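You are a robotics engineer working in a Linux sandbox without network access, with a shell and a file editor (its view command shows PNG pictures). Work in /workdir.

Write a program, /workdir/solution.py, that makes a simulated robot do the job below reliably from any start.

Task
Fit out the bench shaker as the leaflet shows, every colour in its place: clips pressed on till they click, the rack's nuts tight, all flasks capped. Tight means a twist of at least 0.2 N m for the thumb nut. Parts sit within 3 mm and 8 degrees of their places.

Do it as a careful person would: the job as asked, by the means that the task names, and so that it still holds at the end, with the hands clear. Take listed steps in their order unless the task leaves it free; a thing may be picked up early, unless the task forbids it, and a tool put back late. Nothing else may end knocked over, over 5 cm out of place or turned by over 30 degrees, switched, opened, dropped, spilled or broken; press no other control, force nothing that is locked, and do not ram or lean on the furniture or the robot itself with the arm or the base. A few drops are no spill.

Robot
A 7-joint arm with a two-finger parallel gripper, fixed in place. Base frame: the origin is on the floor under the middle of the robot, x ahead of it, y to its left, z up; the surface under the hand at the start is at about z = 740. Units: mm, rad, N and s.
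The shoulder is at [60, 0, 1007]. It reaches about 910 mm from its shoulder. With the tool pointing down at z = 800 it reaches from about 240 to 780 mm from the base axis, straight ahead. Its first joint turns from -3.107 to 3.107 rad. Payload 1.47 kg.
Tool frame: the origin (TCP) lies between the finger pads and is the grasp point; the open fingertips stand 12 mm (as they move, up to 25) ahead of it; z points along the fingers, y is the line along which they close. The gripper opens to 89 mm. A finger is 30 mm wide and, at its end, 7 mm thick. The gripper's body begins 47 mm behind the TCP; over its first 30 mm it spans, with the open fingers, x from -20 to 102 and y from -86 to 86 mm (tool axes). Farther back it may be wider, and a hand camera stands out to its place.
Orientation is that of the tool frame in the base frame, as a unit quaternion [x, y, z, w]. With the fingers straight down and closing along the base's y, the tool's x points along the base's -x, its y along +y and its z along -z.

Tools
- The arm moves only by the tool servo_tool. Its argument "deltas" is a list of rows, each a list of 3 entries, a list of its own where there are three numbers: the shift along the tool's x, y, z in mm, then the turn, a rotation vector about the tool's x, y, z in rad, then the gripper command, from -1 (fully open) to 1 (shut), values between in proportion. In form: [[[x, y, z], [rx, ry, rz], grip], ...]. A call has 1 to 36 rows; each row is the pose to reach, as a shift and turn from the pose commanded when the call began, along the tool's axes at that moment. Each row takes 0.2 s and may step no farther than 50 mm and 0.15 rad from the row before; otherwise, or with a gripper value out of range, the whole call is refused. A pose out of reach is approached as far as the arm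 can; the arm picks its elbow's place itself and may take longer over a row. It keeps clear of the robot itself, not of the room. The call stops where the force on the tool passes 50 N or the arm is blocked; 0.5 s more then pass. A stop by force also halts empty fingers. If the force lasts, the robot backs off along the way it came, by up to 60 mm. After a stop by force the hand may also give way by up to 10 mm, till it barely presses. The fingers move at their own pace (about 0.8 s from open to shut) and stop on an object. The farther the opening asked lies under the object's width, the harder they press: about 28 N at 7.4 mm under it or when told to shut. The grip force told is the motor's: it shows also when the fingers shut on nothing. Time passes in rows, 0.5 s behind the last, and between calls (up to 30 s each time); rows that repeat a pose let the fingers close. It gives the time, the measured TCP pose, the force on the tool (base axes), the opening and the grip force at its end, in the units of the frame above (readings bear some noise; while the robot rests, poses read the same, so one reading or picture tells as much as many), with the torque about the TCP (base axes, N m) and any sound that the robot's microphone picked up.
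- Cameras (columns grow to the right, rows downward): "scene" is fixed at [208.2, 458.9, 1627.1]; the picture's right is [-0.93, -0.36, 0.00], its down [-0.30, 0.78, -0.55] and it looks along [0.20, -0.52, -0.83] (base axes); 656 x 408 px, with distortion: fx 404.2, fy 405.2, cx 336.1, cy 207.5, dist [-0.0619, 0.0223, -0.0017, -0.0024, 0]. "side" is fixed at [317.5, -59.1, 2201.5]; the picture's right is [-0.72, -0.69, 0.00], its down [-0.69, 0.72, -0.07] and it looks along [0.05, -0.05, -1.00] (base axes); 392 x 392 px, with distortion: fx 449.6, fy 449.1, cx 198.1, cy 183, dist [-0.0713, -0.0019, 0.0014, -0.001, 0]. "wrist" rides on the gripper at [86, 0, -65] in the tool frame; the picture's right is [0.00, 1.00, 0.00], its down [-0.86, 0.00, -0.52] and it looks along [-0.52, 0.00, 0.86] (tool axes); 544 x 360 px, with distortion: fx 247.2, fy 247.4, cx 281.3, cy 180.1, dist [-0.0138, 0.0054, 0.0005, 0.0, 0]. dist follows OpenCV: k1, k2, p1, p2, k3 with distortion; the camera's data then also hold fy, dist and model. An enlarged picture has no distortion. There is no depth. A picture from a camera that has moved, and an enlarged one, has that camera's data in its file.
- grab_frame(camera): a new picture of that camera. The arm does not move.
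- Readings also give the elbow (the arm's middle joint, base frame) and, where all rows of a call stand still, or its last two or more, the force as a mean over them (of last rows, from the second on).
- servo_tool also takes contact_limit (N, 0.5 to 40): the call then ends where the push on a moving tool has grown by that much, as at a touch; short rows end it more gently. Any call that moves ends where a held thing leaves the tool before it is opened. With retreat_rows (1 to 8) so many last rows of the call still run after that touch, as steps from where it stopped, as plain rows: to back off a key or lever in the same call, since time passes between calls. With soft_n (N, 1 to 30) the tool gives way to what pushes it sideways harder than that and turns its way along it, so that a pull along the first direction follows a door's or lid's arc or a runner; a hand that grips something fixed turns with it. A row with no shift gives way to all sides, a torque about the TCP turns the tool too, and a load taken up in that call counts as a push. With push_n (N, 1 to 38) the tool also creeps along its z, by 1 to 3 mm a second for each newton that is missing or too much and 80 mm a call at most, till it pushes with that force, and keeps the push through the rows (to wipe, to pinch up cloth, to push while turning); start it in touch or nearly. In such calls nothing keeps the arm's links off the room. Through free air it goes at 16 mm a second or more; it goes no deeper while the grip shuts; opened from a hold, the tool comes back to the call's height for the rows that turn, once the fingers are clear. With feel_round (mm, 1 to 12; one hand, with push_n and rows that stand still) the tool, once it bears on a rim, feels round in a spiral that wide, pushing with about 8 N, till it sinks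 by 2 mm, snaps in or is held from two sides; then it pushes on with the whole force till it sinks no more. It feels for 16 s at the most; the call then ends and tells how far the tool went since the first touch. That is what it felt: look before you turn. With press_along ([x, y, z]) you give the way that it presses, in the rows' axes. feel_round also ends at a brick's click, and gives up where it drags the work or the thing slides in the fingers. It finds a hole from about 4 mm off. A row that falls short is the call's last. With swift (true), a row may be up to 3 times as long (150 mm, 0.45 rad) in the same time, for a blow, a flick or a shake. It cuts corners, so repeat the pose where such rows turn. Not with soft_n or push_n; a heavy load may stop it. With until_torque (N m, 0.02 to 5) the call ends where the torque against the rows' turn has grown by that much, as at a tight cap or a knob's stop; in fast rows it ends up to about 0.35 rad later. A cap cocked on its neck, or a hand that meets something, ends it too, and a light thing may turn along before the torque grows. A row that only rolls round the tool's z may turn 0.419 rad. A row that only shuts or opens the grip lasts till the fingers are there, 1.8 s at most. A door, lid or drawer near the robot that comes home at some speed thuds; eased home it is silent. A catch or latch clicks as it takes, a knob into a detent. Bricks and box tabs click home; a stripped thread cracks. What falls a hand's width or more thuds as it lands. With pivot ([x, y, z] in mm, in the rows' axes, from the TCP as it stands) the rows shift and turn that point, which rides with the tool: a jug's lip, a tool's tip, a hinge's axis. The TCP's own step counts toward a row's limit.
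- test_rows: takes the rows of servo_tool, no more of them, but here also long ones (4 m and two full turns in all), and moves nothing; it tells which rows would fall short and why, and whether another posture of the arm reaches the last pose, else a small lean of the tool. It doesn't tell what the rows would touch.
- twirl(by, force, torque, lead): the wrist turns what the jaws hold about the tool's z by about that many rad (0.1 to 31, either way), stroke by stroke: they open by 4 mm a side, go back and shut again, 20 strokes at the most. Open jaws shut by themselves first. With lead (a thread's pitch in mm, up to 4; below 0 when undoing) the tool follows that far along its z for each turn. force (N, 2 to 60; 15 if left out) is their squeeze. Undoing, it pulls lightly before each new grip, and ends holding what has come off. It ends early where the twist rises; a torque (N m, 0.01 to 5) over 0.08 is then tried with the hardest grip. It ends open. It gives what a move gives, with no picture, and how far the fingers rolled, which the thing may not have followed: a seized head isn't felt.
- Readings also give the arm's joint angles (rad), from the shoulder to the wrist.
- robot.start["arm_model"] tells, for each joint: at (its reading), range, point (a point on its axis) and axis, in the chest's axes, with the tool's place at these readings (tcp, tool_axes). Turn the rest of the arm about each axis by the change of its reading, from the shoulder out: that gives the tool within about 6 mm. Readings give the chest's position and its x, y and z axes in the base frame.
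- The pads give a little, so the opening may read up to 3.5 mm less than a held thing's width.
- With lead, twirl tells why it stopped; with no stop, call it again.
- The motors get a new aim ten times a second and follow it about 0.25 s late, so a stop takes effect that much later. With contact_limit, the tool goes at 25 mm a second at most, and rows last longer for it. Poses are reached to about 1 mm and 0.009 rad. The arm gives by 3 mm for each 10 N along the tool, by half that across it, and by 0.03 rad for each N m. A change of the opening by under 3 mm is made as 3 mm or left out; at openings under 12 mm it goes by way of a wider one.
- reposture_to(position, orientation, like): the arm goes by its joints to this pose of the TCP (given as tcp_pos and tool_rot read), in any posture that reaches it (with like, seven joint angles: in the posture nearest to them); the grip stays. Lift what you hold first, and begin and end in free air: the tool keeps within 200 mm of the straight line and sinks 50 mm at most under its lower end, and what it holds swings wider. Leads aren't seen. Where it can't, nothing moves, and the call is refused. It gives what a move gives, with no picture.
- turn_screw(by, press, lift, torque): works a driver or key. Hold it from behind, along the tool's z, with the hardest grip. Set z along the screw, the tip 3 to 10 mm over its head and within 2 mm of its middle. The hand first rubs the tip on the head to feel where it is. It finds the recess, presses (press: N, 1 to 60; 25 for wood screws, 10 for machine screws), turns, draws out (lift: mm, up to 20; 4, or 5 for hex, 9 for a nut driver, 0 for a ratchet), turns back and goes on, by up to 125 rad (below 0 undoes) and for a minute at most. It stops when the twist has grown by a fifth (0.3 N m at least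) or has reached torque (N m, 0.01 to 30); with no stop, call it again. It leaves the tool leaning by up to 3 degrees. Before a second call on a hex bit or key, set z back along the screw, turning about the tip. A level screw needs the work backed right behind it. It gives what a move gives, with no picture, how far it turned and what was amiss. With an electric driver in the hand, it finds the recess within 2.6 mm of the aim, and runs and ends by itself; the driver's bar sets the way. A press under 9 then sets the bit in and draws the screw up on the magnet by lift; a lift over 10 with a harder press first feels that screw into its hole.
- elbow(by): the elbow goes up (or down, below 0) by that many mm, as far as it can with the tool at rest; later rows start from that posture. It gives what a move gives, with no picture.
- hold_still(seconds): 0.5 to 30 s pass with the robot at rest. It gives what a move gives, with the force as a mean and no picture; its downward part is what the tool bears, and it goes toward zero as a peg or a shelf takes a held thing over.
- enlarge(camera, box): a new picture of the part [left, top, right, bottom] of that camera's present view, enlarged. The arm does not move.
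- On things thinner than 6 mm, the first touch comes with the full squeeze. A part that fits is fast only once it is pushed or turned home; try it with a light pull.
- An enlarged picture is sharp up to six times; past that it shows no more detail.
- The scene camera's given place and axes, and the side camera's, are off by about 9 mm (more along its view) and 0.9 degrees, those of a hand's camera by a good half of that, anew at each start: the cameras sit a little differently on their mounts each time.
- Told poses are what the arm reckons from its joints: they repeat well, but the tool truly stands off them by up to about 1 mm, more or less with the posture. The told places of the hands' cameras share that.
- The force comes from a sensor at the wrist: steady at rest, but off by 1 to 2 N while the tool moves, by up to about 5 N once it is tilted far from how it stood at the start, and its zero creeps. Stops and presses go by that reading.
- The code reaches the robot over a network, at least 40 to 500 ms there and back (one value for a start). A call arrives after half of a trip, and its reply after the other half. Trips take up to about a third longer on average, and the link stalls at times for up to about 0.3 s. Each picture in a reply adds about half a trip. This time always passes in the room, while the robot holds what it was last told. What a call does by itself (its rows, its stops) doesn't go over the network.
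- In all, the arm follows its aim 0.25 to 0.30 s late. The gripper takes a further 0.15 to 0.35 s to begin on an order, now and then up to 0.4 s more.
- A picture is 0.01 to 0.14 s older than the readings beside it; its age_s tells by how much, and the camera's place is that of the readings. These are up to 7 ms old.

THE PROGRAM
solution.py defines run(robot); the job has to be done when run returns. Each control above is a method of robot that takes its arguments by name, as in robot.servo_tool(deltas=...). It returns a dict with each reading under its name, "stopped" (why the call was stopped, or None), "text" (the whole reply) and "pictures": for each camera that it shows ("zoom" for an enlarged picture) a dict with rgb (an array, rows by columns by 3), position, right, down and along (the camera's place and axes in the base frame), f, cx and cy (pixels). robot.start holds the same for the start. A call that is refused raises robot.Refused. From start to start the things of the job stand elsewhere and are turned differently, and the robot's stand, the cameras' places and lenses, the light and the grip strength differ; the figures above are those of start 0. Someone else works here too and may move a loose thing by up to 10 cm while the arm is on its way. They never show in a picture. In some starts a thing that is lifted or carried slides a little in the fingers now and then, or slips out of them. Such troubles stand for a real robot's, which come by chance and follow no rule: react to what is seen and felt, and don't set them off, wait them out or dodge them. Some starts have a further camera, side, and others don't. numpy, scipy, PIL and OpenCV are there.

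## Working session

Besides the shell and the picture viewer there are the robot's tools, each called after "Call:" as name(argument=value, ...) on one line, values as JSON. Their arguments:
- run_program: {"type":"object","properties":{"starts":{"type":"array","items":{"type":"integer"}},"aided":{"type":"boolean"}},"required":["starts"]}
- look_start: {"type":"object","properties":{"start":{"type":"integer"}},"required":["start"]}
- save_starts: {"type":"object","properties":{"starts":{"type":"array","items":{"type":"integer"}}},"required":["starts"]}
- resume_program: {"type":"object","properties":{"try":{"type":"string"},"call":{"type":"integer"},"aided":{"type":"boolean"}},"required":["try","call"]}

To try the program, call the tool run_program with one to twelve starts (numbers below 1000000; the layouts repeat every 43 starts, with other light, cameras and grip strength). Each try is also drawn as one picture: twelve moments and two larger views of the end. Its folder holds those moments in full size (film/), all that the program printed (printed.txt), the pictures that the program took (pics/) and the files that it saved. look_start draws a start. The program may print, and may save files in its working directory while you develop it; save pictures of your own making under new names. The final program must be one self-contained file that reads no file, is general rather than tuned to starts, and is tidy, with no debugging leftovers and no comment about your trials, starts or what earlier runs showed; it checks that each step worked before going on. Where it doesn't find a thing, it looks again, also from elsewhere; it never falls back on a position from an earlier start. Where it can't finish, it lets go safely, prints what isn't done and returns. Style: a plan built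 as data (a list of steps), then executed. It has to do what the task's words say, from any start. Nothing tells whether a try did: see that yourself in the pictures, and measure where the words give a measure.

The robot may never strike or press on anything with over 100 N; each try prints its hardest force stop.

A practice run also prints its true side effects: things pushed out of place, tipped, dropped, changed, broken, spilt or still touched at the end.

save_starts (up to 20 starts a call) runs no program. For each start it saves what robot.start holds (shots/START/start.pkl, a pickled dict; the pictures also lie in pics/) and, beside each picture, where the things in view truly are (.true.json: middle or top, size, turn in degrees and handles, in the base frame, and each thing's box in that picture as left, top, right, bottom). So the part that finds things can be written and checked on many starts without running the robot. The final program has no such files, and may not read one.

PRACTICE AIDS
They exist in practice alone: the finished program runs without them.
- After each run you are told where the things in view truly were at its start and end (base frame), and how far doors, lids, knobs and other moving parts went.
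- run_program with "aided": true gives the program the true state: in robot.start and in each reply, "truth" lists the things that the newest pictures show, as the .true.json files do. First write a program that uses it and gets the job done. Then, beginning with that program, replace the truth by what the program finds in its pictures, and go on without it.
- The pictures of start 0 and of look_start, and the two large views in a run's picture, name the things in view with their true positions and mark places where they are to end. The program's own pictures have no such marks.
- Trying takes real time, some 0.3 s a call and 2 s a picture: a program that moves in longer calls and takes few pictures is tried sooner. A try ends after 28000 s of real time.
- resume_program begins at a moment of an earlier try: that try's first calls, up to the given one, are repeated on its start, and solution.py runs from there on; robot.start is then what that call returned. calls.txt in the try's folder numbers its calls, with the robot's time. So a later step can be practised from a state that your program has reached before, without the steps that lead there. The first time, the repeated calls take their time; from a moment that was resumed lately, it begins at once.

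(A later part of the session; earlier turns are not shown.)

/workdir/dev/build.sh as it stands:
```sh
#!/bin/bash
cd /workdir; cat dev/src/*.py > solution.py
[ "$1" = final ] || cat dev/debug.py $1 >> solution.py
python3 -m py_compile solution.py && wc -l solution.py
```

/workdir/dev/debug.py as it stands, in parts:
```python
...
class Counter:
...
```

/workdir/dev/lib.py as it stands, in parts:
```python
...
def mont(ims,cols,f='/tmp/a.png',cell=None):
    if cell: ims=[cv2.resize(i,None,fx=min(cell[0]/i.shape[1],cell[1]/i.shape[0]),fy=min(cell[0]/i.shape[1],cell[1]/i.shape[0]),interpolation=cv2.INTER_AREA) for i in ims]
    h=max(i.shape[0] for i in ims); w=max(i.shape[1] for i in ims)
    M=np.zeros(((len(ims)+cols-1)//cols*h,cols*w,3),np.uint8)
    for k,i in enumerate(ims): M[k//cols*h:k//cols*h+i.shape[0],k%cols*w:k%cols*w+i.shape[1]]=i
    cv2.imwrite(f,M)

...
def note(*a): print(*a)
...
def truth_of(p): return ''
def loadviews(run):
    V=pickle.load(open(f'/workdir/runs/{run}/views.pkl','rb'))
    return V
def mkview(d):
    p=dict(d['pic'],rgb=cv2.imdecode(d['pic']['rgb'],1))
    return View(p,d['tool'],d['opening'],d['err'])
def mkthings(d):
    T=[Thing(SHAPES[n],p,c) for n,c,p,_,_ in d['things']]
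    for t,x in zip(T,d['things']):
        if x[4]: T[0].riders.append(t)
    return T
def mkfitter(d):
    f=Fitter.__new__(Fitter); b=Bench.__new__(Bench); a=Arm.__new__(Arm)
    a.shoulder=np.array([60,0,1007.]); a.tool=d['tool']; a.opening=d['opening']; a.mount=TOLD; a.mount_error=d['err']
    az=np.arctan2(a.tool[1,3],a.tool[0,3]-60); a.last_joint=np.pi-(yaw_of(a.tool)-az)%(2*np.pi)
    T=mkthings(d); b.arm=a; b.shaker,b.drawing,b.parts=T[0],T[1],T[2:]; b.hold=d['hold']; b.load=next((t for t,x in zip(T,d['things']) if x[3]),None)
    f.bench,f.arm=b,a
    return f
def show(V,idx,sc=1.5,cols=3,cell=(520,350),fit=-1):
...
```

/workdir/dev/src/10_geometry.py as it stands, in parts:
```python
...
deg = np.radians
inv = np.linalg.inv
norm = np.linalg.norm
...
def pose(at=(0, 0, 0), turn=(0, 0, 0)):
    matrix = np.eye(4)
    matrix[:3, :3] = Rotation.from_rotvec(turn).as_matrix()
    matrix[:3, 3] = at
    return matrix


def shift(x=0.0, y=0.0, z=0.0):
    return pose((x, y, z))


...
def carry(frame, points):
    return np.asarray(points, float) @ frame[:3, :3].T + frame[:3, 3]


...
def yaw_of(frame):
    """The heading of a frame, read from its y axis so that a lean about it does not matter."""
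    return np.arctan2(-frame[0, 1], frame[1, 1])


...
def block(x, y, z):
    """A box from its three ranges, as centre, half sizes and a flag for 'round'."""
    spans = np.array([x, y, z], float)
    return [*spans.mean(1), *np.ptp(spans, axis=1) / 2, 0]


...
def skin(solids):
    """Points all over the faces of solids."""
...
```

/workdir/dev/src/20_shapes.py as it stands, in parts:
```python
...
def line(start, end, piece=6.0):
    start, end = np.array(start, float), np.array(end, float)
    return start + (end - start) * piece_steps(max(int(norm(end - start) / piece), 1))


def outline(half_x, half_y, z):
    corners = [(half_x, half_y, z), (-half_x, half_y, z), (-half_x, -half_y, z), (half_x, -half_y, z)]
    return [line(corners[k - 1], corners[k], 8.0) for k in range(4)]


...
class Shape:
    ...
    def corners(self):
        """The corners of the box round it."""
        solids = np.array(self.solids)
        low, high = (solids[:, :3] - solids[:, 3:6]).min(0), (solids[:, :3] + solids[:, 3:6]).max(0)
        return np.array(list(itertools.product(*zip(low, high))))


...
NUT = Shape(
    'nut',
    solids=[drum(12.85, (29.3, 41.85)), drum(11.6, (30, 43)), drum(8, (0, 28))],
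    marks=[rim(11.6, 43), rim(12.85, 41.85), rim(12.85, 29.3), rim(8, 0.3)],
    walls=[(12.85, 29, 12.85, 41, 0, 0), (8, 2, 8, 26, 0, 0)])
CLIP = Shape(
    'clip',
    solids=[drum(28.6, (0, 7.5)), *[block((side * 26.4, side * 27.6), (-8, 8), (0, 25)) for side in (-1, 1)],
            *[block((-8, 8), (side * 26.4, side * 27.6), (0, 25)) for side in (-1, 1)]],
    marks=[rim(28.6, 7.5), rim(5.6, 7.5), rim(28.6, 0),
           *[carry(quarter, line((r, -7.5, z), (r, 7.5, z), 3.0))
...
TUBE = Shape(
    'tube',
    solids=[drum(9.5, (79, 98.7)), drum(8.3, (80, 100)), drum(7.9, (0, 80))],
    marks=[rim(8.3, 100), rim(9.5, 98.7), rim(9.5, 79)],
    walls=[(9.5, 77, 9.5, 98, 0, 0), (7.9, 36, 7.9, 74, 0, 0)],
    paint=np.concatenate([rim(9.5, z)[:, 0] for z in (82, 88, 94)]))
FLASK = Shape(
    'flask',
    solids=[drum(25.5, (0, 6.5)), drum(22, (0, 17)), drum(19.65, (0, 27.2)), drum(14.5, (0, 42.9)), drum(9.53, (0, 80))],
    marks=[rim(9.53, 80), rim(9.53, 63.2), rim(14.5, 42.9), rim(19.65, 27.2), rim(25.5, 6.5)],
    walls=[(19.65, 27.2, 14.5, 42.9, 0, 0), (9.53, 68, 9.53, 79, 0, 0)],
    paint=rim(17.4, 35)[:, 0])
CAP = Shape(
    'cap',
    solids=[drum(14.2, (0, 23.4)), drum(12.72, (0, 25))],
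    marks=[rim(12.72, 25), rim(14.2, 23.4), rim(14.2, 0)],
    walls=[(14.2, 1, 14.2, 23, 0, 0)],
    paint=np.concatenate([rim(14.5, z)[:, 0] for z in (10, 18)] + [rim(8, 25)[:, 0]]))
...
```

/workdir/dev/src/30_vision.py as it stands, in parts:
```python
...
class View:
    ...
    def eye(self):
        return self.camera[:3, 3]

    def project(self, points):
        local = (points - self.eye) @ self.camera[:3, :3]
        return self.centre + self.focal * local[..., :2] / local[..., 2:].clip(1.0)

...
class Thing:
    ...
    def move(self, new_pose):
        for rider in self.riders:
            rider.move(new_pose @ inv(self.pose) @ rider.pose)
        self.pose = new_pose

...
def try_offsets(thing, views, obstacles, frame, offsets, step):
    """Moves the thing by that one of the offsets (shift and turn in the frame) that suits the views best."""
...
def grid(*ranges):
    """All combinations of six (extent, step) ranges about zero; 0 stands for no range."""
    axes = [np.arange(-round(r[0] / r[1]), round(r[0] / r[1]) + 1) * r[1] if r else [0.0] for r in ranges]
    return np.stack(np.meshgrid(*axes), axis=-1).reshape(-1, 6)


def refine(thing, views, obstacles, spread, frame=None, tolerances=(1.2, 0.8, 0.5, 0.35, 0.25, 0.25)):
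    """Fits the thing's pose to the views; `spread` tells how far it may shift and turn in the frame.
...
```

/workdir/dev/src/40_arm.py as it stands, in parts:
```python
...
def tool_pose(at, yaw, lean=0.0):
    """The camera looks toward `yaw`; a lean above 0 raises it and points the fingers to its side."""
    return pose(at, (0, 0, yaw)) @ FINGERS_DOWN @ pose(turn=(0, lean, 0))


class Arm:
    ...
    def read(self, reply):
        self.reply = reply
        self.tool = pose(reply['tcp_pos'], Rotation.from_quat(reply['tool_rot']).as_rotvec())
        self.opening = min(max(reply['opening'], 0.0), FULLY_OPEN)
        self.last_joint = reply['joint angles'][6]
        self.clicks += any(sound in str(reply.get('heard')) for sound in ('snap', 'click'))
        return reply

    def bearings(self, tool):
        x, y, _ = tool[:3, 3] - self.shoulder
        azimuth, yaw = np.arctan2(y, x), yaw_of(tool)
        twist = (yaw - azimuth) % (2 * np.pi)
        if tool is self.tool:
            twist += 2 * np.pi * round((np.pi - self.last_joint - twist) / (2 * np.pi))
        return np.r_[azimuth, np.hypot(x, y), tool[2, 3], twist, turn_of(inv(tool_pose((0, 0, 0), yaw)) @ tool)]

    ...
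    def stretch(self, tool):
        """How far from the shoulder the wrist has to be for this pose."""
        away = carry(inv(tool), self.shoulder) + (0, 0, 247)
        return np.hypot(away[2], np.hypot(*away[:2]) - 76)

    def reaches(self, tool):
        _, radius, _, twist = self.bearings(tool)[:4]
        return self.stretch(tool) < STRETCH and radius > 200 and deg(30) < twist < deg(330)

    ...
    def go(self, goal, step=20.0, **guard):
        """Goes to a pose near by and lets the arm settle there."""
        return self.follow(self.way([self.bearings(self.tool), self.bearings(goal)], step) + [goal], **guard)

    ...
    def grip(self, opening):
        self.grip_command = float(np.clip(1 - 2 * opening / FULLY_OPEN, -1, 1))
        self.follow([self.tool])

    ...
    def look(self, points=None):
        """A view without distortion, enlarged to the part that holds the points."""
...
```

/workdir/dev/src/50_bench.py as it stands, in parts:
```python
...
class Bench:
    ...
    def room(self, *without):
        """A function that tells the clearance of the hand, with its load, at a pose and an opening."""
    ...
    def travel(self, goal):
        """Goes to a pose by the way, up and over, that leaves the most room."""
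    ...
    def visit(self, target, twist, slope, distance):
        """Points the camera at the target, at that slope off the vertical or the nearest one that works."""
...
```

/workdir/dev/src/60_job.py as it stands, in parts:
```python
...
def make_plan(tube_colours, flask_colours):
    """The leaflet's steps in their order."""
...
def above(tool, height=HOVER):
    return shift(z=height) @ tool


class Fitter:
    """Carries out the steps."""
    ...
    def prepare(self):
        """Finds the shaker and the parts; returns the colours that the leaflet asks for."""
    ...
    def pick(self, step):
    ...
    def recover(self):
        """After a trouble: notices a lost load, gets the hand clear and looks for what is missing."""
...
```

```bash
cd /workdir; ls; ls shots | tr '\n' ' '; ls runs | tr '\n' ' '; ls shots/0 shots/0/pics; python3 - <<'E'
import json,glob
f=sorted(glob.glob('shots/0/pics/*scene*.true.json'))[0]
d=json.load(open(f))
for t in (d if isinstance(d,list) else d.get('things',d)): print(json.dumps(t)[:330])
E
nproc; free -g
```

```text
__pycache__
dev
mont.py
pics
runs
shots
solution.py
start0
0 1 10 11 12 13 14 15 16 17 18 19 2 20 21 22 23 24 25 26 27 28 29 3 30 31 32 33 34 35 36 37 38 39 4 40 41 42 43 44 45 46 47 48 49 5 50 51 52 53 54 55 56 57 58 59 6 7 8 9 002_start1 005_start0 006_start0 007_start0 008_start0 009_start0 010_start10 010_start15 010_start26 010_start3 011_start26 011_start3 012_start0 012_start26 013_start10 013_start15 013_start18 013_start26 013_start3 013_start30 013_start34 013_start42 013_start5 013_start6 shots/0:
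pics
start.pkl

shots/0/pics:
000_scene.json
000_scene.png
000_scene.true.json
000_side.json
000_side.png
000_side.true.json
000_wrist.json
000_wrist.png
000_wrist.true.json
{"name": "shaker tube rack", "centre": [500.0, 287.0, 760.0], "size": [212.0, 34.0, 33.0], "yaw": 0.0, "tilt": 0, "foot_top_z": [744.0, 777.0], "box": [196, 300, 288, 348]}
{"name": "white culture tube", "centre": [556.0, 215.0, 794.0], "size": [19.0, 19.0, 100.0], "yaw": -90.0, "tilt": 0, "foot_top_z": [744.0, 844.0], "box": [220, 265, 236, 285]}
{"name": "orange culture tube", "centre": [388.0, 215.0, 794.0], "size": [19.0, 19.0, 100.0], "yaw": -90.0, "tilt": 0, "foot_top_z": [744.0, 844.0], "box": [292, 291, 303, 311]}
{"name": "purple culture tube", "centre": [612.0, 215.0, 794.0], "size": [19.0, 19.0, 100.0], "yaw": -90.0, "tilt": 0, "foot_top_z": [744.0, 844.0], "box": [198, 257, 214, 276]}
{"name": "pink culture tube", "centre": [500.0, 215.0, 794.0], "size": [19.0, 19.0, 100.0], "yaw": -90.0, "tilt": 0, "foot_top_z": [744.0, 844.0], "box": [244, 273, 257, 294]}
{"name": "black culture tube", "centre": [444.0, 215.0, 794.0], "size": [19.0, 19.0, 100.0], "yaw": -90.0, "tilt": 0, "foot_top_z": [744.0, 844.0], "box": [268, 283, 280, 302]}
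{"name": "red taped flask", "centre": [592.0, -499.0, 784.0], "size": [51.0, 51.0, 80.0], "yaw": -90.0, "tilt": 0, "foot_top_z": [744.0, 824.0], "box": [322, 69, 338, 95]}
{"name": "red slip cap", "centre": [384.0, 143.0, 756.0], "size": [29.0, 29.0, 25.0], "yaw": -90.0, "tilt": 0, "foot_top_z": [744.0, 769.0], "box": [307, 275, 320, 290]}
{"name": "yellow taped flask", "centre": [383.0, -342.0, 784.0], "size": [51.0, 51.0, 80.0], "yaw": -90.0, "tilt": 0, "foot_top_z": [744.0, 824.0], "box": [368, 119, 386, 147]}
{"name": "yellow slip cap", "centre": [498.0, 143.0, 756.0], "size": [29.0, 29.0, 25.0], "yaw": -90.0, "tilt": 0, "foot_top_z": [744.0, 769.0], "box": [263, 259, 276, 274]}
{"name": "green taped flask", "centre": [593.0, -343.0, 784.0], "size": [51.0, 51.0, 80.0], "yaw": -90.0, "tilt": 0, "foot_top_z": [744.0, 824.0], "box": [303, 101, 320, 128]}
{"name": "green slip cap", "centre": [488.0, -421.0, 756.0], "size": [29.0, 29.0, 25.0], "yaw": -90.0, "tilt": 0, "foot_top_z": [744.0, 769.0], "box": [351, 106, 357, 118]}
{"name": "blue taped flask", "centre": [382.0, -498.0, 784.0], "size": [51.0, 51.0, 80.0], "yaw": -90.0, "tilt": 0, "foot_top_z": [744.0, 824.0], "box": [384, 85, 400, 112]}
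{"name": "blue slip cap", "centre": [441.0, 143.0, 756.0], "size": [29.0, 29.0, 25.0], "yaw": -90.0, "tilt": 0, "foot_top_z": [744.0, 769.0], "box": [285, 266, 298, 282]}
{"name": "thumb nut", "centre": [562.0, 143.0, 765.0], "size": [26.0, 26.0, 43.0], "yaw": -90.0, "tilt": 0, "foot_top_z": [744.0, 787.0], "box": [238, 248, 250, 263]}
{"name": "thumb nut", "centre": [618.0, 143.0, 765.0], "size": [26.0, 26.0, 43.0], "yaw": -90.0, "tilt": 0, "foot_top_z": [744.0, 787.0], "box": [217, 240, 230, 255]}
2
               total        used        free      shared  buff/cache   available
Mem:               3           0           3           0           0           3
Swap:              0           0           0
```

View /workdir/start0/pics/000_scene.png

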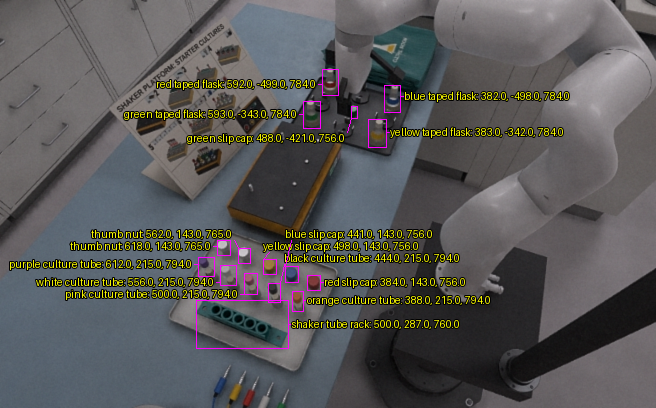

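```bash
cd /workdir; python3 - <<'E'
import json,glob,collections,numpy as np
C=collections.Counter(); rows=[]
for s in range(43):
    T={}
    for f in glob.glob(f'shots/{s}/pics/*.true.json'):
        d=json.load(open(f))
        for t in (d if isinstance(d,list) else d.get('things',d)): T[(t['name'],tuple(t.get('centre',t.get('top',[]))))]=t
    for k in T: C[k[0]]+=1
print(C)
f=sorted(glob.glob('shots/0/pics/*.true.json'))
for g in f:
    d=json.load(open(g)); print(g,type(d), list(d.keys()) if isinstance(d,dict) else len(d))
E
grep -n "tray" runs/013_start10/*.txt | head; ls runs/013_start10 | head -20
```

```text
Counter({'thumb nut': 86, 'shaker tube rack': 43, 'white culture tube': 43, 'orange culture tube': 43, 'purple culture tube': 43, 'pink culture tube': 43, 'black culture tube': 43, 'red taped flask': 43, 'red slip cap': 43, 'yellow taped flask': 43, 'yellow slip cap': 43, 'green taped flask': 43, 'green slip cap': 43, 'blue taped flask': 43, 'blue slip cap': 43})
shots/0/pics/000_scene.true.json <class 'dict'> ['time_s', 'things']
shots/0/pics/000_side.true.json <class 'dict'> ['time_s', 'things']
shots/0/pics/000_wrist.true.json <class 'dict'> ['time_s', 'things']
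calls.txt
film
film.png
log.txt
pics
printed.txt
solution.py
views.pkl
```

```bash
cd /workdir; cat /tmp/d4.py; python3 - <<'E'
exec(open('dev/lib.py').read())
V=loadviews('013_start10')
for i,d in enumerate(V[:20]): print(i,d['by'],cv2.imdecode(d['pic']['rgb'],1).shape,round(d['pic']['f']))
print(V[12]['truth'][0])
show(V,range(10,16),sc=1.5,cols=2,cell=(760,500),fit=None)
E
```

```text
exec(open('/workdir/dev/lib.py').read())
for run in ('012_start26','012_start0'):
    V=loadviews(run); first=next(i for i,v in enumerate(V) if v['by']=='sight/pick'); f=mkfitter(V[first]); b=f.bench; b.parts=[]
    cal=[mkview(dict(v,err=V[first]['err'])) for v in V if v['by'].startswith('calib')]; b.dark_grey=colour_of(b.shaker,cal,[])
    sv=[mkview(v) for v in V if v['by'].startswith('survey')]; it=iter([sv[:3],sv[3:]]); b.survey=lambda *a: next(it)
    t=time.time(); b.take_stock(); print(len(b.parts),time.time()-t)
0 find_shaker/prepare (358, 544, 3) 244
1 find_shaker/prepare (358, 544, 3) 244
2 find_shaker/prepare (358, 544, 3) 244
3 calibrate_camera/prepare (358, 544, 3) 382
4 calibrate_camera/prepare (358, 544, 3) 350
5 calibrate_camera/prepare (358, 544, 3) 296
6 calibrate_camera/prepare (358, 544, 3) 273
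7 calibrate_camera/prepare (358, 544, 3) 329
8 calibrate_camera/prepare (358, 544, 3) 362
9 calibrate_camera/prepare (358, 544, 3) 418
10 read_leaflet/prepare (358, 544, 3) 244
11 read_leaflet/prepare (358, 544, 3) 244
12 read_leaflet/prepare (358, 544, 3) 1049
13 survey/gather (358, 544, 3) 369
14 survey/gather (358, 544, 3) 357
15 survey/gather (358, 544, 3) 369
16 survey/gather (358, 544, 3) 380
17 survey/gather (358, 544, 3) 367
18 survey/gather (358, 544, 3) 362
19 survey/gather (358, 544, 3) 266
{'name': 'shaker tube rack', 'centre': [444.0, 177.0, 760.0], 'size': [212.0, 34.0, 33.0], 'yaw': 1.0, 'tilt': 0, 'foot_top_z': [744.0, 777.0]}
```

View /tmp/a.png

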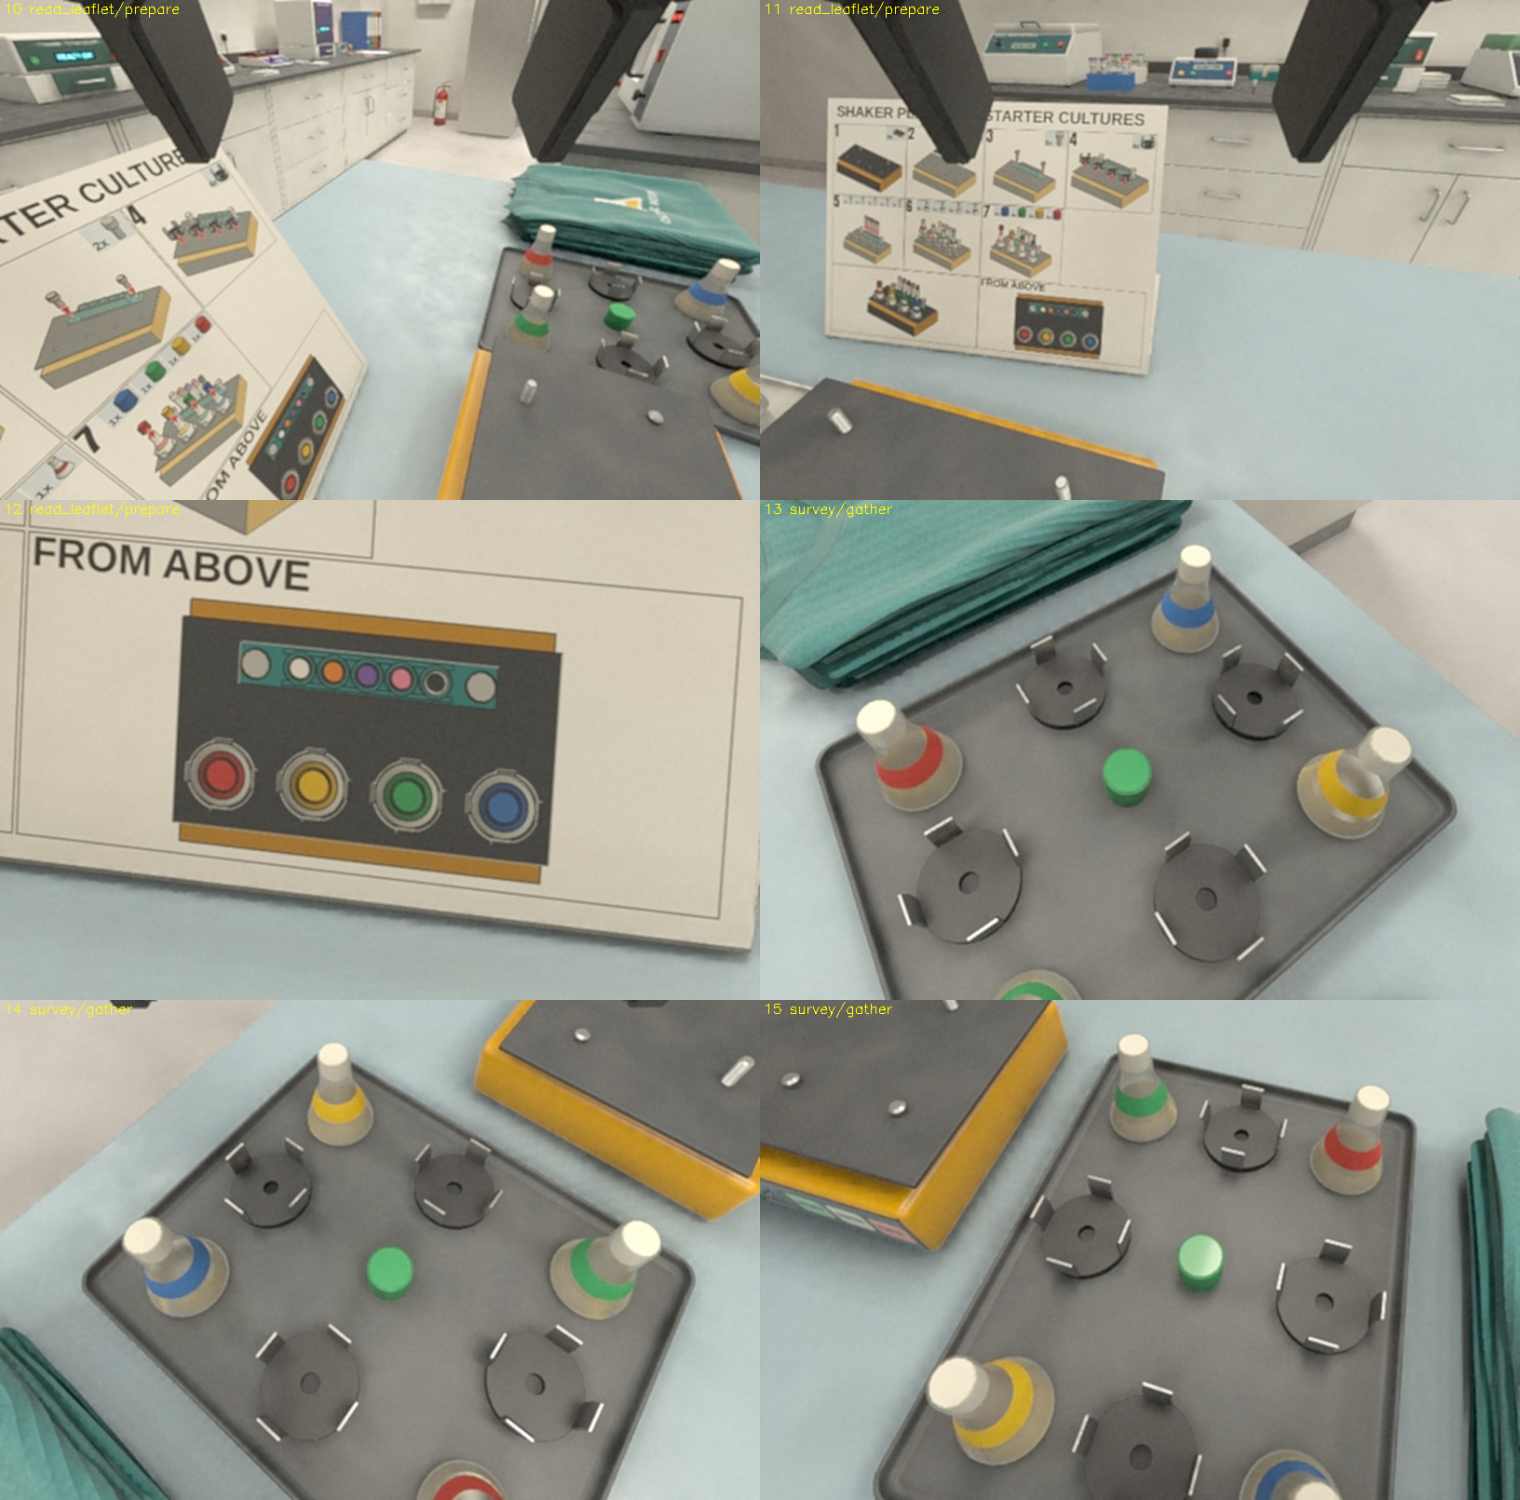

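```bash
cd /workdir; cat > /tmp/t1.py <<'E'
exec(open('/workdir/dev/lib.py').read())
V=loadviews('013_start10'); T=mkthings(V[25]); sh=T[0]
ims=[]
for side,idx in ((-1,(13,14,15)),(1,(16,17,18))):
  for i in idx:
    v=mkview(V[i]); s=np.arange(-190,190,.75); X,Y=np.meshgrid(-s,-s,indexing='ij')
    g=carry(sh.pose,np.stack([X-60,Y+side*320,0*X-70+8],-1))
    im=cv2.remap(v.rgb,v.project(g).astype(np.float32),None,cv2.INTER_CUBIC)[:,:,::-1].clip(0,255).astype(np.uint8).copy()
    for k in range(-150,151,50):
        p=int((190-k)/.75); cv2.line(im,(p,0),(p,8),(0,0,255)); cv2.line(im,(0,p),(8,p),(0,0,255)); cv2.putText(im,str(k),(p-12,20),0,.35,(0,0,255)); cv2.putText(im,str(k),(10,p+3),0,.35,(0,0,255))
    ims.append(im)
mont(ims,3)
E
python3 /tmp/t1.py
```

```text
(no output)
```

View /tmp/a.png

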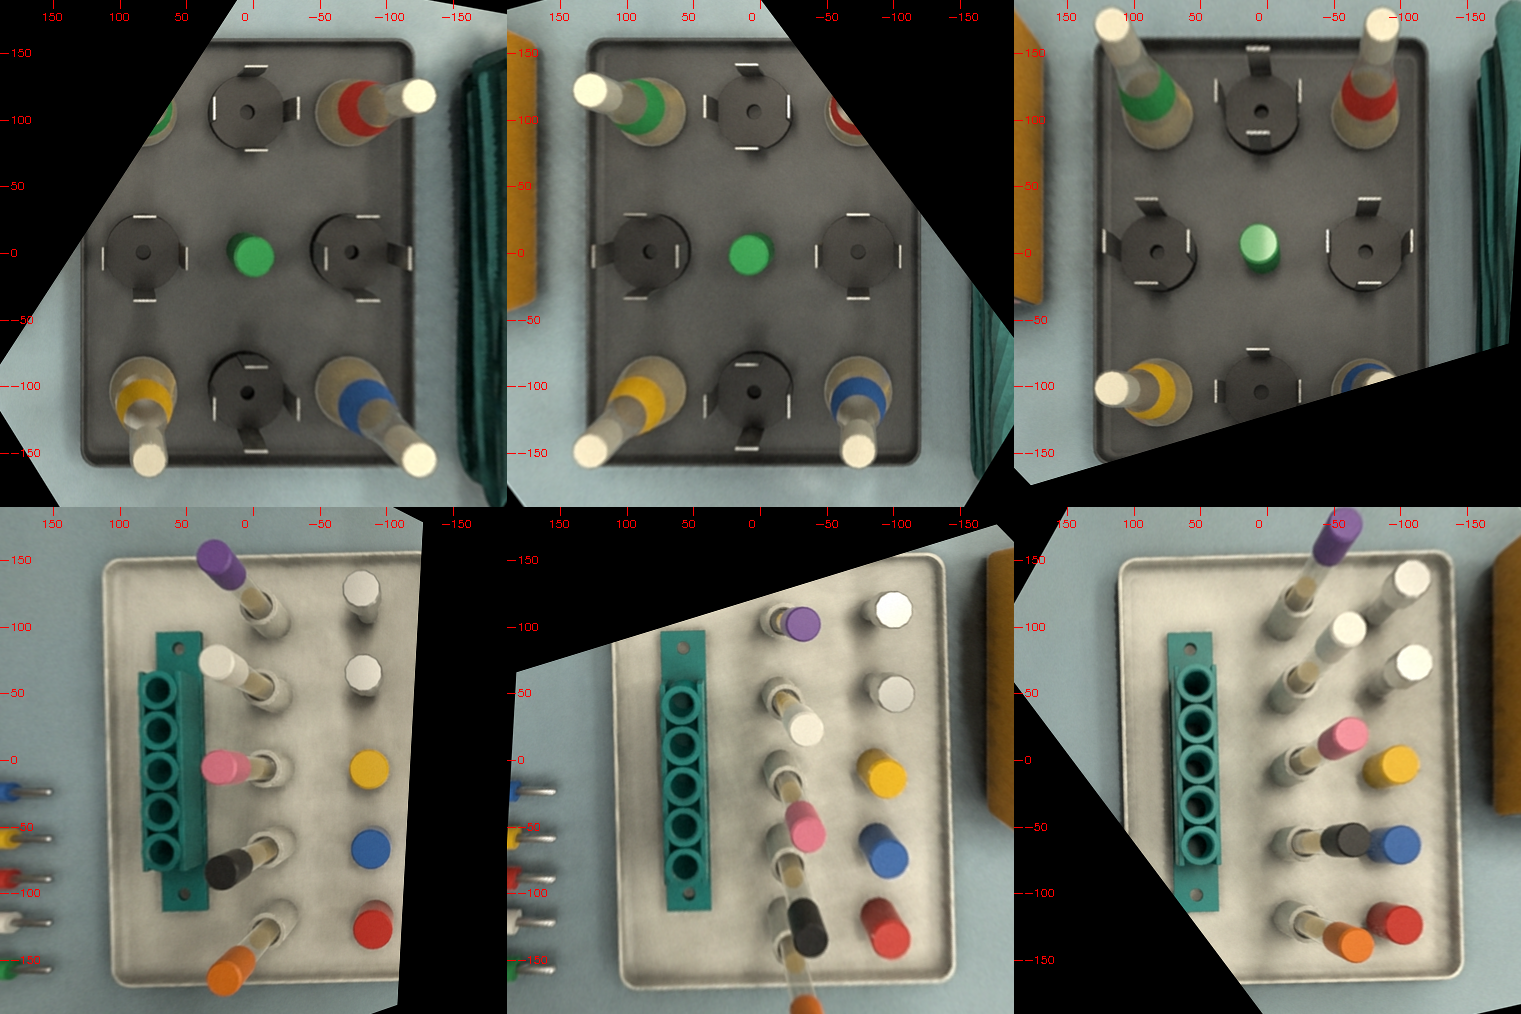

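```bash
cd /workdir; cat > /tmp/t2.py <<'E'
exec(open('/workdir/dev/lib.py').read())
def tray(hx,hy,h,w=0):
    return Shape('tray',solids=[block((-hx,hx),(-hy,hy),(-4,0))],marks=[line(p[0,0]+.06*(p[-1,-1]-p[0,0]),p[-1,-1]-.06*(p[-1,-1]-p[0,0]),8) for p in outline(hx,hy,h)],period=np.pi)
for run in ('013_start10','013_start26','013_start3','013_start5','013_start42'):
    V=loadviews(run); first=next(i for i,v in enumerate(V) if v['by'].startswith('sight')); T=mkthings(V[first]); sh=T[0]
    sv=[mkview(v) for v in V[:first] if v['by'].startswith('survey')][:6]
    for side,views in ((-1,sv[:3]),(1,sv[3:])):
        obs=[t.body for t in T]
        t=Thing(tray(159,124,8),sh.pose@shift(-60,side*320,-70))
        try_offsets(t,views,obs,t.pose,grid((30,2),(30,2),0,0,0,(.08,.02)),3.)
        refine(t,views,obs,[5,5,.1,0,0,.05],tolerances=(3,2,1.5,1))
        # profile across the rim for a set of heights
        best=[]
        for h in (6,8,10,12):
          for dx in (-3,-2,-1,0,1,2,3):
            u=Thing(tray(160+dx,125+dx,h),t.pose); refine(u,views,obs,[5,5,.01,0,0,.05],tolerances=(1,.6)); best.append((round(u.quality,2),h,dx))
        rel=inv(sh.pose)@t.pose
        print(run,side,rel[:3,3].round(1),np.degrees(yaw_of(rel)).round(1),round(t.quality,2),sorted(best)[::-1][:5])
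E
python3 /tmp/t2.py
```

```text
013_start10 -1 [ -59.7 -316.2  -69.1] 0.1 0.92 [(0.93, 10, 0), (0.93, 6, 1), (0.92, 12, -2), (0.92, 12, -3), (0.92, 10, -1)]
013_start10 1 [-67.4 305.  -69. ] 1.4 0.9 [(0.91, 10, -2), (0.9, 8, -1), (0.89, 12, -1), (0.89, 6, 0), (0.88, 12, -3)]
013_start26 -1 [ -59.1 -315.5  -68. ] -0.2 0.87 [(0.9, 8, 0), (0.9, 6, 0), (0.87, 8, -1), (0.85, 6, 1), (0.84, 10, -1)]
013_start26 1 [-58.2 316.3 -68.8] -0.1 0.88 [(0.91, 10, 0), (0.89, 10, -2), (0.88, 8, -1), (0.86, 8, -3), (0.86, 6, 0)]
013_start3 -1 [ -60.2 -313.8  -69.8] -0.1 0.88 [(0.91, 10, 0), (0.9, 12, -3), (0.9, 10, -1), (0.9, 8, 0), (0.89, 12, -1)]
013_start3 1 [-58.5 310.2 -69.1] -1.3 0.86 [(0.9, 10, 0), (0.9, 10, -2), (0.89, 8, -1), (0.88, 12, -1), (0.86, 10, -3)]
013_start5 -1 [ -62.3 -321.2  -69.1] 0.3 0.91 [(0.92, 10, -1), (0.92, 8, 0), (0.91, 12, -3), (0.91, 10, 0), (0.91, 8, -1)]
013_start5 1 [-64.5 312.4 -69.3] 2.4 0.82 [(0.86, 10, -2), (0.85, 12, -2), (0.85, 10, -1), (0.83, 8, 0), (0.83, 8, -1)]
013_start42 -1 [ -63.7 -308.1  -68.9] 2.3 0.87 [(0.89, 8, 0), (0.88, 12, -3), (0.88, 10, 0), (0.87, 10, -1), (0.87, 8, -1)]
013_start42 1 [-60.2 310.8 -68.9] 2.0 0.86 [(0.89, 10, -2), (0.87, 8, -1), (0.85, 10, 0), (0.82, 12, -1), (0.82, 8, -3)]
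```

```bash
cd /workdir; tail -22 runs/013_start18/log.txt | cut -c1-400; tail -8 runs/013_start18/calls.txt | cut -c1-300; python3 - <<'E'
import pickle,numpy as np
np.set_printoptions(suppress=True,precision=3)
s=pickle.load(open('shots/18/start.pkl','rb'))
for k,v in s['arm_model'].items(): print(k,np.array(v))
print(s['chest position'],s['joint angles'],s.keys())
E
```

```text
  File "solution.py", line 1237, in run
    plan = make_plan(*fitter.prepare())
                      ~~~~~~~~~~~~~~^^
  File "solution.py", line 1029, in prepare
    bench.take_stock()
    ~~~~~~~~~~~~~~~~^^
  File "solution.py", line 908, in take_stock
    self.gather(centres, extent, twists)
    ~~~~~~~~~~~^^^^^^^^^^^^^^^^^^^^^^^^^
  File "solution.py", line 889, in gather
    views = [self.survey(centre, extent, twists[::(-1) ** k]) for k, centre in enumerate(centres)]
             ~~~~~~~~~~~^^^^^^^^^^^^^^^^^^^^^^^^^^^^^^^^^^^^^
  File "solution.py", line 867, in survey
    return [self.arm.look(area) for twist in twists if self.visit(centre, twist, 20, 350)]
                                                       ~~~~~~~~~~^^^^^^^^^^^^^^^^^^^^^^^^
  File "solution.py", line 816, in visit
    self.travel(tool)
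    ~~~~~~~~~~~^^^^^^
  File "solution.py", line 806, in travel
    raise Trouble(f'the arm has not got where it was sent ({arm.reply["stopped"] or "out of reach"})')
<run_path>.Trouble: the arm has not got where it was sent (out of reach)
[108 #36 v13] end; cpu 12 views 14
29 91.8 s servo_tool
30 93.1 s servo_tool
31 93.3 s enlarge
32 98.9 s servo_tool
33 100.2 s servo_tool
34 100.3 s enlarge
35 106.0 s servo_tool
36 107.6 s servo_tool
at [ 1.424 -0.053  0.019  1.694  0.001  1.5   -1.699]
range [[-3.054  3.054]
 [-2.025  2.059]
 [-3.054  3.054]
 [-0.052  3.159]
 [-3.054  3.054]
 [-1.658  3.107]
 [-3.054  3.054]]
point [[ 60.    0.    0. ]
 [ 60.    0.    0. ]
 [ 57.7 -15.2 292.6]
 [ 64.4  36.8 295.4]
 [108.8 381.1 348.3]
 [108.8 381.1 348.3]
 [118.5 456.4 251.3]]
axis [[ 0.     0.     1.   ]
 [-0.989  0.146  0.   ]
 [-0.008 -0.052  0.999]
 [-0.992  0.128 -0.001]
 [ 0.128  0.989 -0.071]
 [-0.992  0.128 -0.   ]
 [ 0.    -0.    -1.   ]]
slides [False False False False False False False]
tcp [118.5 456.4 101.5]
tool_axes [[-1.  0. -0.]
 [ 0.  1. -0.]
 [ 0. -0. -1.]]
[-0.2, 0.2, 1007.0] [1.424, -0.052, 0.019, 1.695, 0.0, 1.499, -1.698] dict_keys(['stopped', 'text', 'time_s', 'tcp_pos', 'tool_rot', 'contact_force', 'moment', 'opening', 'finger_force', 'joint angles', 'elbow', 'chest position', 'chest axes', 'pictures', 'arm_model'])
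```

```bash
cd /workdir; head -12 runs/013_start18/log.txt | cut -c1-600; cat > /tmp/t3.py <<'E'
exec(open('/workdir/dev/lib.py').read())
V=loadviews('013_start18'); 
f=mkfitter(V[-1]); a=f.arm; b=f.bench
for d in V[-4:]:
    a.tool=np.eye(4); print(d['by'],a.bearings(d['tool']).round(2), a.stretch(d['tool']))
f=mkfitter(V[-1]); a=f.arm; b=f.bench
def follow(poses,**k):
    for p in poses: print(a.bearings(p).round(2), round(a.stretch(p)))
    raise SystemExit
a.follow=follow
b.visit(carry(b.shaker.pose,(-60,320,-70)),70,20,350)
E
python3 /tmp/t3.py
```

```text
Traceback (most recent call last):
  File "solution.py", line 1296, in run
    try: _run(Counter(robot))
         ~~~~^^^^^^^^^^^^^^^^
  File "solution.py", line 1237, in run
    plan = make_plan(*fitter.prepare())
                      ~~~~~~~~~~~~~~^^
  File "solution.py", line 1029, in prepare
    bench.take_stock()
    ~~~~~~~~~~~~~~~~^^
  File "solution.py", line 908, in take_stock
    self.gather(centres, extent, twists)
read_leaflet/prepare [   0.59  717.6  1062.86    0.83   -0.     -0.43    0.  ] 635.1690754243807
survey/gather [   0.37  612.88 1014.74    5.01   -0.01   -0.09    0.  ] 584.8952024464088
survey/gather [   0.32  626.57 1016.52    3.15   -0.     -0.      0.  ] 608.0512575722196
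survey/gather [   0.28  610.53 1015.9     1.27   -0.     -0.08    0.  ] 586.6667619188713
[   0.28  610.53 1015.9     1.27   -0.     -0.08    0.  ] 587
[   0.28  610.53 1015.9     1.27   -0.     -0.08    0.  ] 587
[   0.33  612.64 1015.89    1.27   -0.     -0.08    0.  ] 589
[   0.38  614.76 1015.88    1.27   -0.     -0.08    0.  ] 590
[   0.42  616.87 1015.87    1.26   -0.     -0.08    0.  ] 592
[   0.47  618.99 1015.86    1.26   -0.     -0.08    0.  ] 594
[   0.52  621.1  1015.85    1.26   -0.     -0.08    0.  ] 596
[   0.56  623.22 1015.84    1.26   -0.     -0.08    0.  ] 598
[   0.61  625.33 1015.83    1.26   -0.     -0.08    0.  ] 600
[   0.66  627.45 1015.82    1.26   -0.     -0.08    0.  ] 602
[   0.71  629.56 1015.81    1.26   -0.     -0.08    0.  ] 603
[   0.75  631.68 1015.8     1.26   -0.     -0.08    0.  ] 605
[   0.8   633.79 1015.79    1.26   -0.     -0.08    0.  ] 607
[   0.8   633.79 1015.79    1.26   -0.     -0.08    0.  ] 607
[   0.85  635.91 1015.78    1.26   -0.     -0.08    0.  ] 609
[   0.9   638.02 1015.77    1.26   -0.     -0.08    0.  ] 611
[   0.94  640.14 1015.76    1.26   -0.     -0.08    0.  ] 613
[   0.99  642.25 1015.75    1.26   -0.     -0.08    0.  ] 615
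[   1.04  644.37 1015.74    1.26   -0.     -0.09    0.  ] 617
[   1.08  646.48 1015.73    1.26   -0.     -0.09    0.  ] 619
[   1.13  648.6  1015.72    1.26   -0.     -0.09    0.  ] 620
[   1.18  650.71 1015.71    1.26   -0.     -0.09    0.  ] 622
[   1.23  652.83 1015.7     1.26   -0.     -0.09    0.  ] 624
[   1.27  654.94 1015.69    1.26   -0.     -0.09    0.  ] 626
[   1.32  657.05 1015.68    1.26   -0.     -0.09   -0.  ] 628
[   1.32  657.05 1015.68    1.26   -0.     -0.09   -0.  ] 628
[   1.32  657.05 1015.68    1.26   -0.     -0.09   -0.  ] 628
[   1.32  657.05 1015.68    1.26   -0.     -0.09   -0.  ] 628
[   1.32  657.05 1015.68    1.26   -0.     -0.09   -0.  ] 628
```

```bash
cd /workdir; cat > dev/ex6.py <<'E'
def _run(robot):
    f=Fitter(robot); plan=make_plan(*f.prepare()); b=f.bench; a=f.arm
    M=[s for s in plan if s.action=='mount']
    def first(shape,k=0): return [s for s in M if s.shape is shape][k]
    jobs=[(first(CAP,0),(-30,110),62,25),(first(TUBE,0),(10,60),35,4),(first(NUT),(-30,-10),55,12),(first(CAP,1),(50,-20),70,60),(first(FLASK),(-20,-90),72,8),(first(CLIP),(20,-110),72,45),(first(TUBE,1),(-60,230),20,10),(first(CAP,2),(-60,330),75,80)]
    spots=[]
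    for step,xy,lean,h in jobs:
        try:
            f.pick(step); part=b.load
            best=None
            for tw in (90,270,120,240,60,300,180):
                at=carry(b.shaker.pose,(*xy,0)); tool=tool_pose(at,a.bearings(pose(at))[0]+deg(tw),deg(lean))
                pts=np.vstack([carry(tool@b.hold,skin(part.shape.solids))])
                tool=shift(*(at[:2]-pts.mean(0)[:2]),at[2]+h-pts[:,2].min())@tool
                while b.room()(tool,a.opening)<8: tool=above(tool,5)
                if a.reaches(tool) and (best is None or tool[2,3]<best[2,3]-4): best=tool
            b.travel(best); part.move(a.tool@b.hold); where=carry(part.pose,(0,0,part.shape.corners[:,2].max()/2))
            a.grip(80); b.load=None; b.parts.remove(part); a.go(above(a.tool,70))
            b.visit(where,180,10,330); a.look(); T=truth_of(part); note('DROP',part,where,T)
            if T: where=np.array(min(T,key=lambda t:norm(t['centre']-where))['centre'])
            else: where[2]=b.shaker.at[2]+10
            for tw in (45,135,225,315):
                if b.visit(where,tw,35,230): a.look(where+np.array(list(itertools.product(*[(-45,45)]*2,(-10,20)))))
        except Trouble as t: note('TROUBLE',t); f.recover()
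E
dev/build.sh dev/ex6.py
```

```text
1324 solution.py
```

Call:
run_program(starts=[10,3], aided=true)

```text
start 10: the program ran to its end; ended at 784 s after 263 calls; force stops 0; side effects: sk clip1 is still touched; picture: runs/014_start10/film.png
truly, at the start (base frame, mm): shaker tube rack middle [444.0, 177.0, 760.0], turned 1.0 degrees; white culture tube middle [502.0, 106.0, 794.0], turned -89.0 degrees; orange culture tube middle [334.0, 102.0, 794.0], turned -89.0 degrees; purple culture tube middle [558.0, 108.0, 794.0], turned -89.0 degrees; pink culture tube middle [446.0, 105.0, 794.0], turned -89.0 degrees; black culture tube middle [390.0, 104.0, 794.0], turned -89.0 degrees; red taped flask middle [555.0, -593.0, 784.0], turned -90.0 degrees; red slip cap middle [331.0, 30.0, 756.0], turned -89.0 degrees; yellow taped flask middle [345.0, -437.0, 784.0], turned -90.0 degrees; yellow slip cap middle [445.0, 33.0, 756.0], turned -89.0 degrees; green taped flask middle [555.0, -437.0, 784.0], turned -90.0 degrees; green slip cap middle [450.0, -515.0, 756.0], turned -90.0 degrees; blue taped flask middle [345.0, -593.0, 784.0], turned -90.0 degrees; blue slip cap middle [388.0, 31.0, 756.0], turned -89.0 degrees; thumb nut middle [509.0, 34.0, 765.0], turned -89.0 degrees; thumb nut middle [565.0, 36.0, 765.0], turned -89.0 degrees
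truly, at the end (base frame, mm): shaker tube rack middle [444.0, 177.0, 760.0], turned 1.0 degrees; white culture tube middle [524.0, -129.0, 823.0], turned -16.0 degrees; orange culture tube middle [334.0, 102.0, 794.0], turned -89.0 degrees; purple culture tube middle [558.0, 108.0, 794.0], turned -89.0 degrees; pink culture tube middle [446.0, 105.0, 794.0], turned -89.0 degrees; black culture tube middle [390.0, 103.0, 794.0], turned -89.0 degrees; red taped flask middle [533.0, -242.0, 833.0], turned 124.0 degrees; red slip cap middle [480.0, -34.0, 752.0], turned 42.0 degrees; yellow taped flask middle [345.0, -437.0, 784.0], turned -90.0 degrees; yellow slip cap middle [576.0, -180.0, 826.0], turned 76.0 degrees; green taped flask middle [555.0, -437.0, 784.0], turned -90.0 degrees; green slip cap middle [450.0, -515.0, 756.0], turned -90.0 degrees; blue taped flask middle [345.0, -593.0, 784.0], turned -90.0 degrees; blue slip cap middle [388.0, 31.0, 756.0], turned -89.0 degrees; thumb nut middle [509.0, 34.0, 765.0], turned -89.0 degrees; thumb nut middle [481.0, -209.0, 825.0], turned 159.0 degrees

start 3: the program ran to its end; ended at 84 s after 31 calls; force stops 0; side effects: none; picture: runs/014_start3/film.png
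truly, at the start (base frame, mm): shaker tube rack middle [157.0, 696.0, 760.0], turned 43.0 degrees; white culture tube middle [247.0, 682.0, 794.0], turned -47.0 degrees; orange culture tube middle [125.0, 567.0, 794.0], turned -47.0 degrees; purple culture tube middle [288.0, 721.0, 794.0], turned -47.0 degrees; pink culture tube middle [206.0, 644.0, 794.0], turned -47.0 degrees; black culture tube middle [166.0, 605.0, 794.0], turned -47.0 degrees; red taped flask middle [776.0, 220.0, 784.0], turned -45.0 degrees; red slip cap middle [172.0, 512.0, 756.0], turned -47.0 degrees; yellow taped flask middle [518.0, 182.0, 784.0], turned -45.0 degrees; yellow slip cap middle [254.0, 590.0, 756.0], turned -47.0 degrees; green taped flask middle [666.0, 331.0, 784.0], turned -45.0 degrees; green slip cap middle [647.0, 201.0, 756.0], turned -45.0 degrees; blue taped flask middle [628.0, 72.0, 784.0], turned -45.0 degrees; blue slip cap middle [213.0, 551.0, 756.0], turned -47.0 degrees; thumb nut middle [301.0, 634.0, 765.0], turned -47.0 degrees; thumb nut middle [342.0, 673.0, 765.0], turned -47.0 degrees
truly, at the end (base frame, mm): shaker tube rack middle [157.0, 696.0, 760.0], turned 43.0 degrees; white culture tube middle [247.0, 682.0, 794.0], turned -47.0 degrees; orange culture tube middle [125.0, 567.0, 794.0], turned -47.0 degrees; purple culture tube middle [288.0, 721.0, 794.0], turned -47.0 degrees; pink culture tube middle [206.0, 644.0, 794.0], turned -47.0 degrees; black culture tube middle [166.0, 605.0, 794.0], turned -47.0 degrees; red taped flask middle [776.0, 220.0, 784.0], turned -45.0 degrees; red slip cap middle [172.0, 512.0, 756.0], turned -47.0 degrees; yellow taped flask middle [518.0, 182.0, 784.0], turned -45.0 degrees; yellow slip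 cap middle [254.0, 590.0, 756.0], turned -47.0 degrees; green taped flask middle [666.0, 331.0, 784.0], turned -45.0 degrees; green slip cap middle [647.0, 201.0, 756.0], turned -45.0 degrees; blue taped flask middle [628.0, 72.0, 784.0], turned -45.0 degrees; blue slip cap middle [213.0, 551.0, 756.0], turned -47.0 degrees; thumb nut middle [301.0, 634.0, 765.0], turned -47.0 degrees; thumb nut middle [342.0, 673.0, 765.0], turned -47.0 degrees
CRASH ile "solution.py", line 816, in visit
    self.travel(tool)
    ~~~~~~~~~~~^^^^^^
  File "solution.py", line 806, in travel
    raise Trouble(f'the arm has not got where it was sent ({arm.reply["stopped"] or "out of reach"})')
<run_path>.Trouble: the arm has not got where it was sent (out of reach)
```

```bash
cd /workdir; grep -E "DROP|TROUBLE|LOST" runs/014_start10/log.txt | cut -c1-330; grep -E "DROP|TROUBLE|LOST|servo" runs/014_start3/log.txt | cut -c1-300; tail -4 runs/014_start3/calls.txt; python3 - <<'E'
exec(open('dev/lib.py').read())
V=loadviews('014_start10')
idx=[i for i,d in enumerate(V) if d['by'].startswith('_run') and d['pic']['f']>260]
print(idx)
show(V,idx[:24],sc=1,cols=4,cell=(400,264),fit=None)
E
```

```text
[255 #80 v29] DROP red cap [479.67 -89.75 857.06] [{'name': 'red slip cap', 'centre': [480.0, -34.0, 752.0], 'size': [29.0, 29.0, 25.0], 'yaw': 42.0, 'tilt': 180, 'foot_top_z': [740.0, 765.0]}]
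[328 #105 v36] DROP white tube [ 515.42 -156.25  862.2 ] [{'name': 'white culture tube', 'centre': [524.0, -129.0, 823.0], 'size': [19.0, 19.0, 100.0], 'yaw': -16.0, 'tilt': 89, 'foot_top_z': [809.0, 837.0]}]
[400 #130 v43] DROP nut [ 478.52 -214.49  843.45] [{'name': 'thumb nut', 'centre': [509.0, 34.0, 765.0], 'size': [26.0, 26.0, 43.0], 'yaw': -89.0, 'tilt': 0, 'foot_top_z': [744.0, 787.0]}, {'name': 'thumb nut', 'centre': [481.0, -209.0, 825.0], 'size': [26.0, 26.0, 43.0], 'yaw': 159.0, 'tilt': 80, 'foot_top_z': [804.0, 847.0]}]
[629 #209 v70] DROP yellow cap [ 559.37 -220.01  890.9 ] [{'name': 'yellow slip cap', 'centre': [576.0, -180.0, 826.0], 'size': [29.0, 29.0, 25.0], 'yaw': 76.0, 'tilt': 180, 'foot_top_z': [814.0, 839.0]}]
[702 #234 v77] DROP red flask [ 500.09 -273.57  866.65] [{'name': 'red taped flask', 'centre': [533.0, -242.0, 833.0], 'size': [51.0, 51.0, 80.0], 'yaw': 124.0, 'tilt': 102, 'foot_top_z': [790.0, 875.0]}]
[762 #254 v83] TROUBLE the arm has not got where it was sent (out of reach)
[772 #258 v83] TROUBLE the arm has not got where it was sent (out of reach)
[782 #262 v83] TROUBLE the arm has not got where it was sent (out of reach)
28 77.1 s servo_tool
29 77.2 s enlarge
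30 82.7 s servo_tool
31 84.3 s servo_tool
[30, 31, 32, 33, 37, 38, 39, 40, 44, 45, 46, 47, 71, 72, 73, 74, 78, 79, 80, 81]
```

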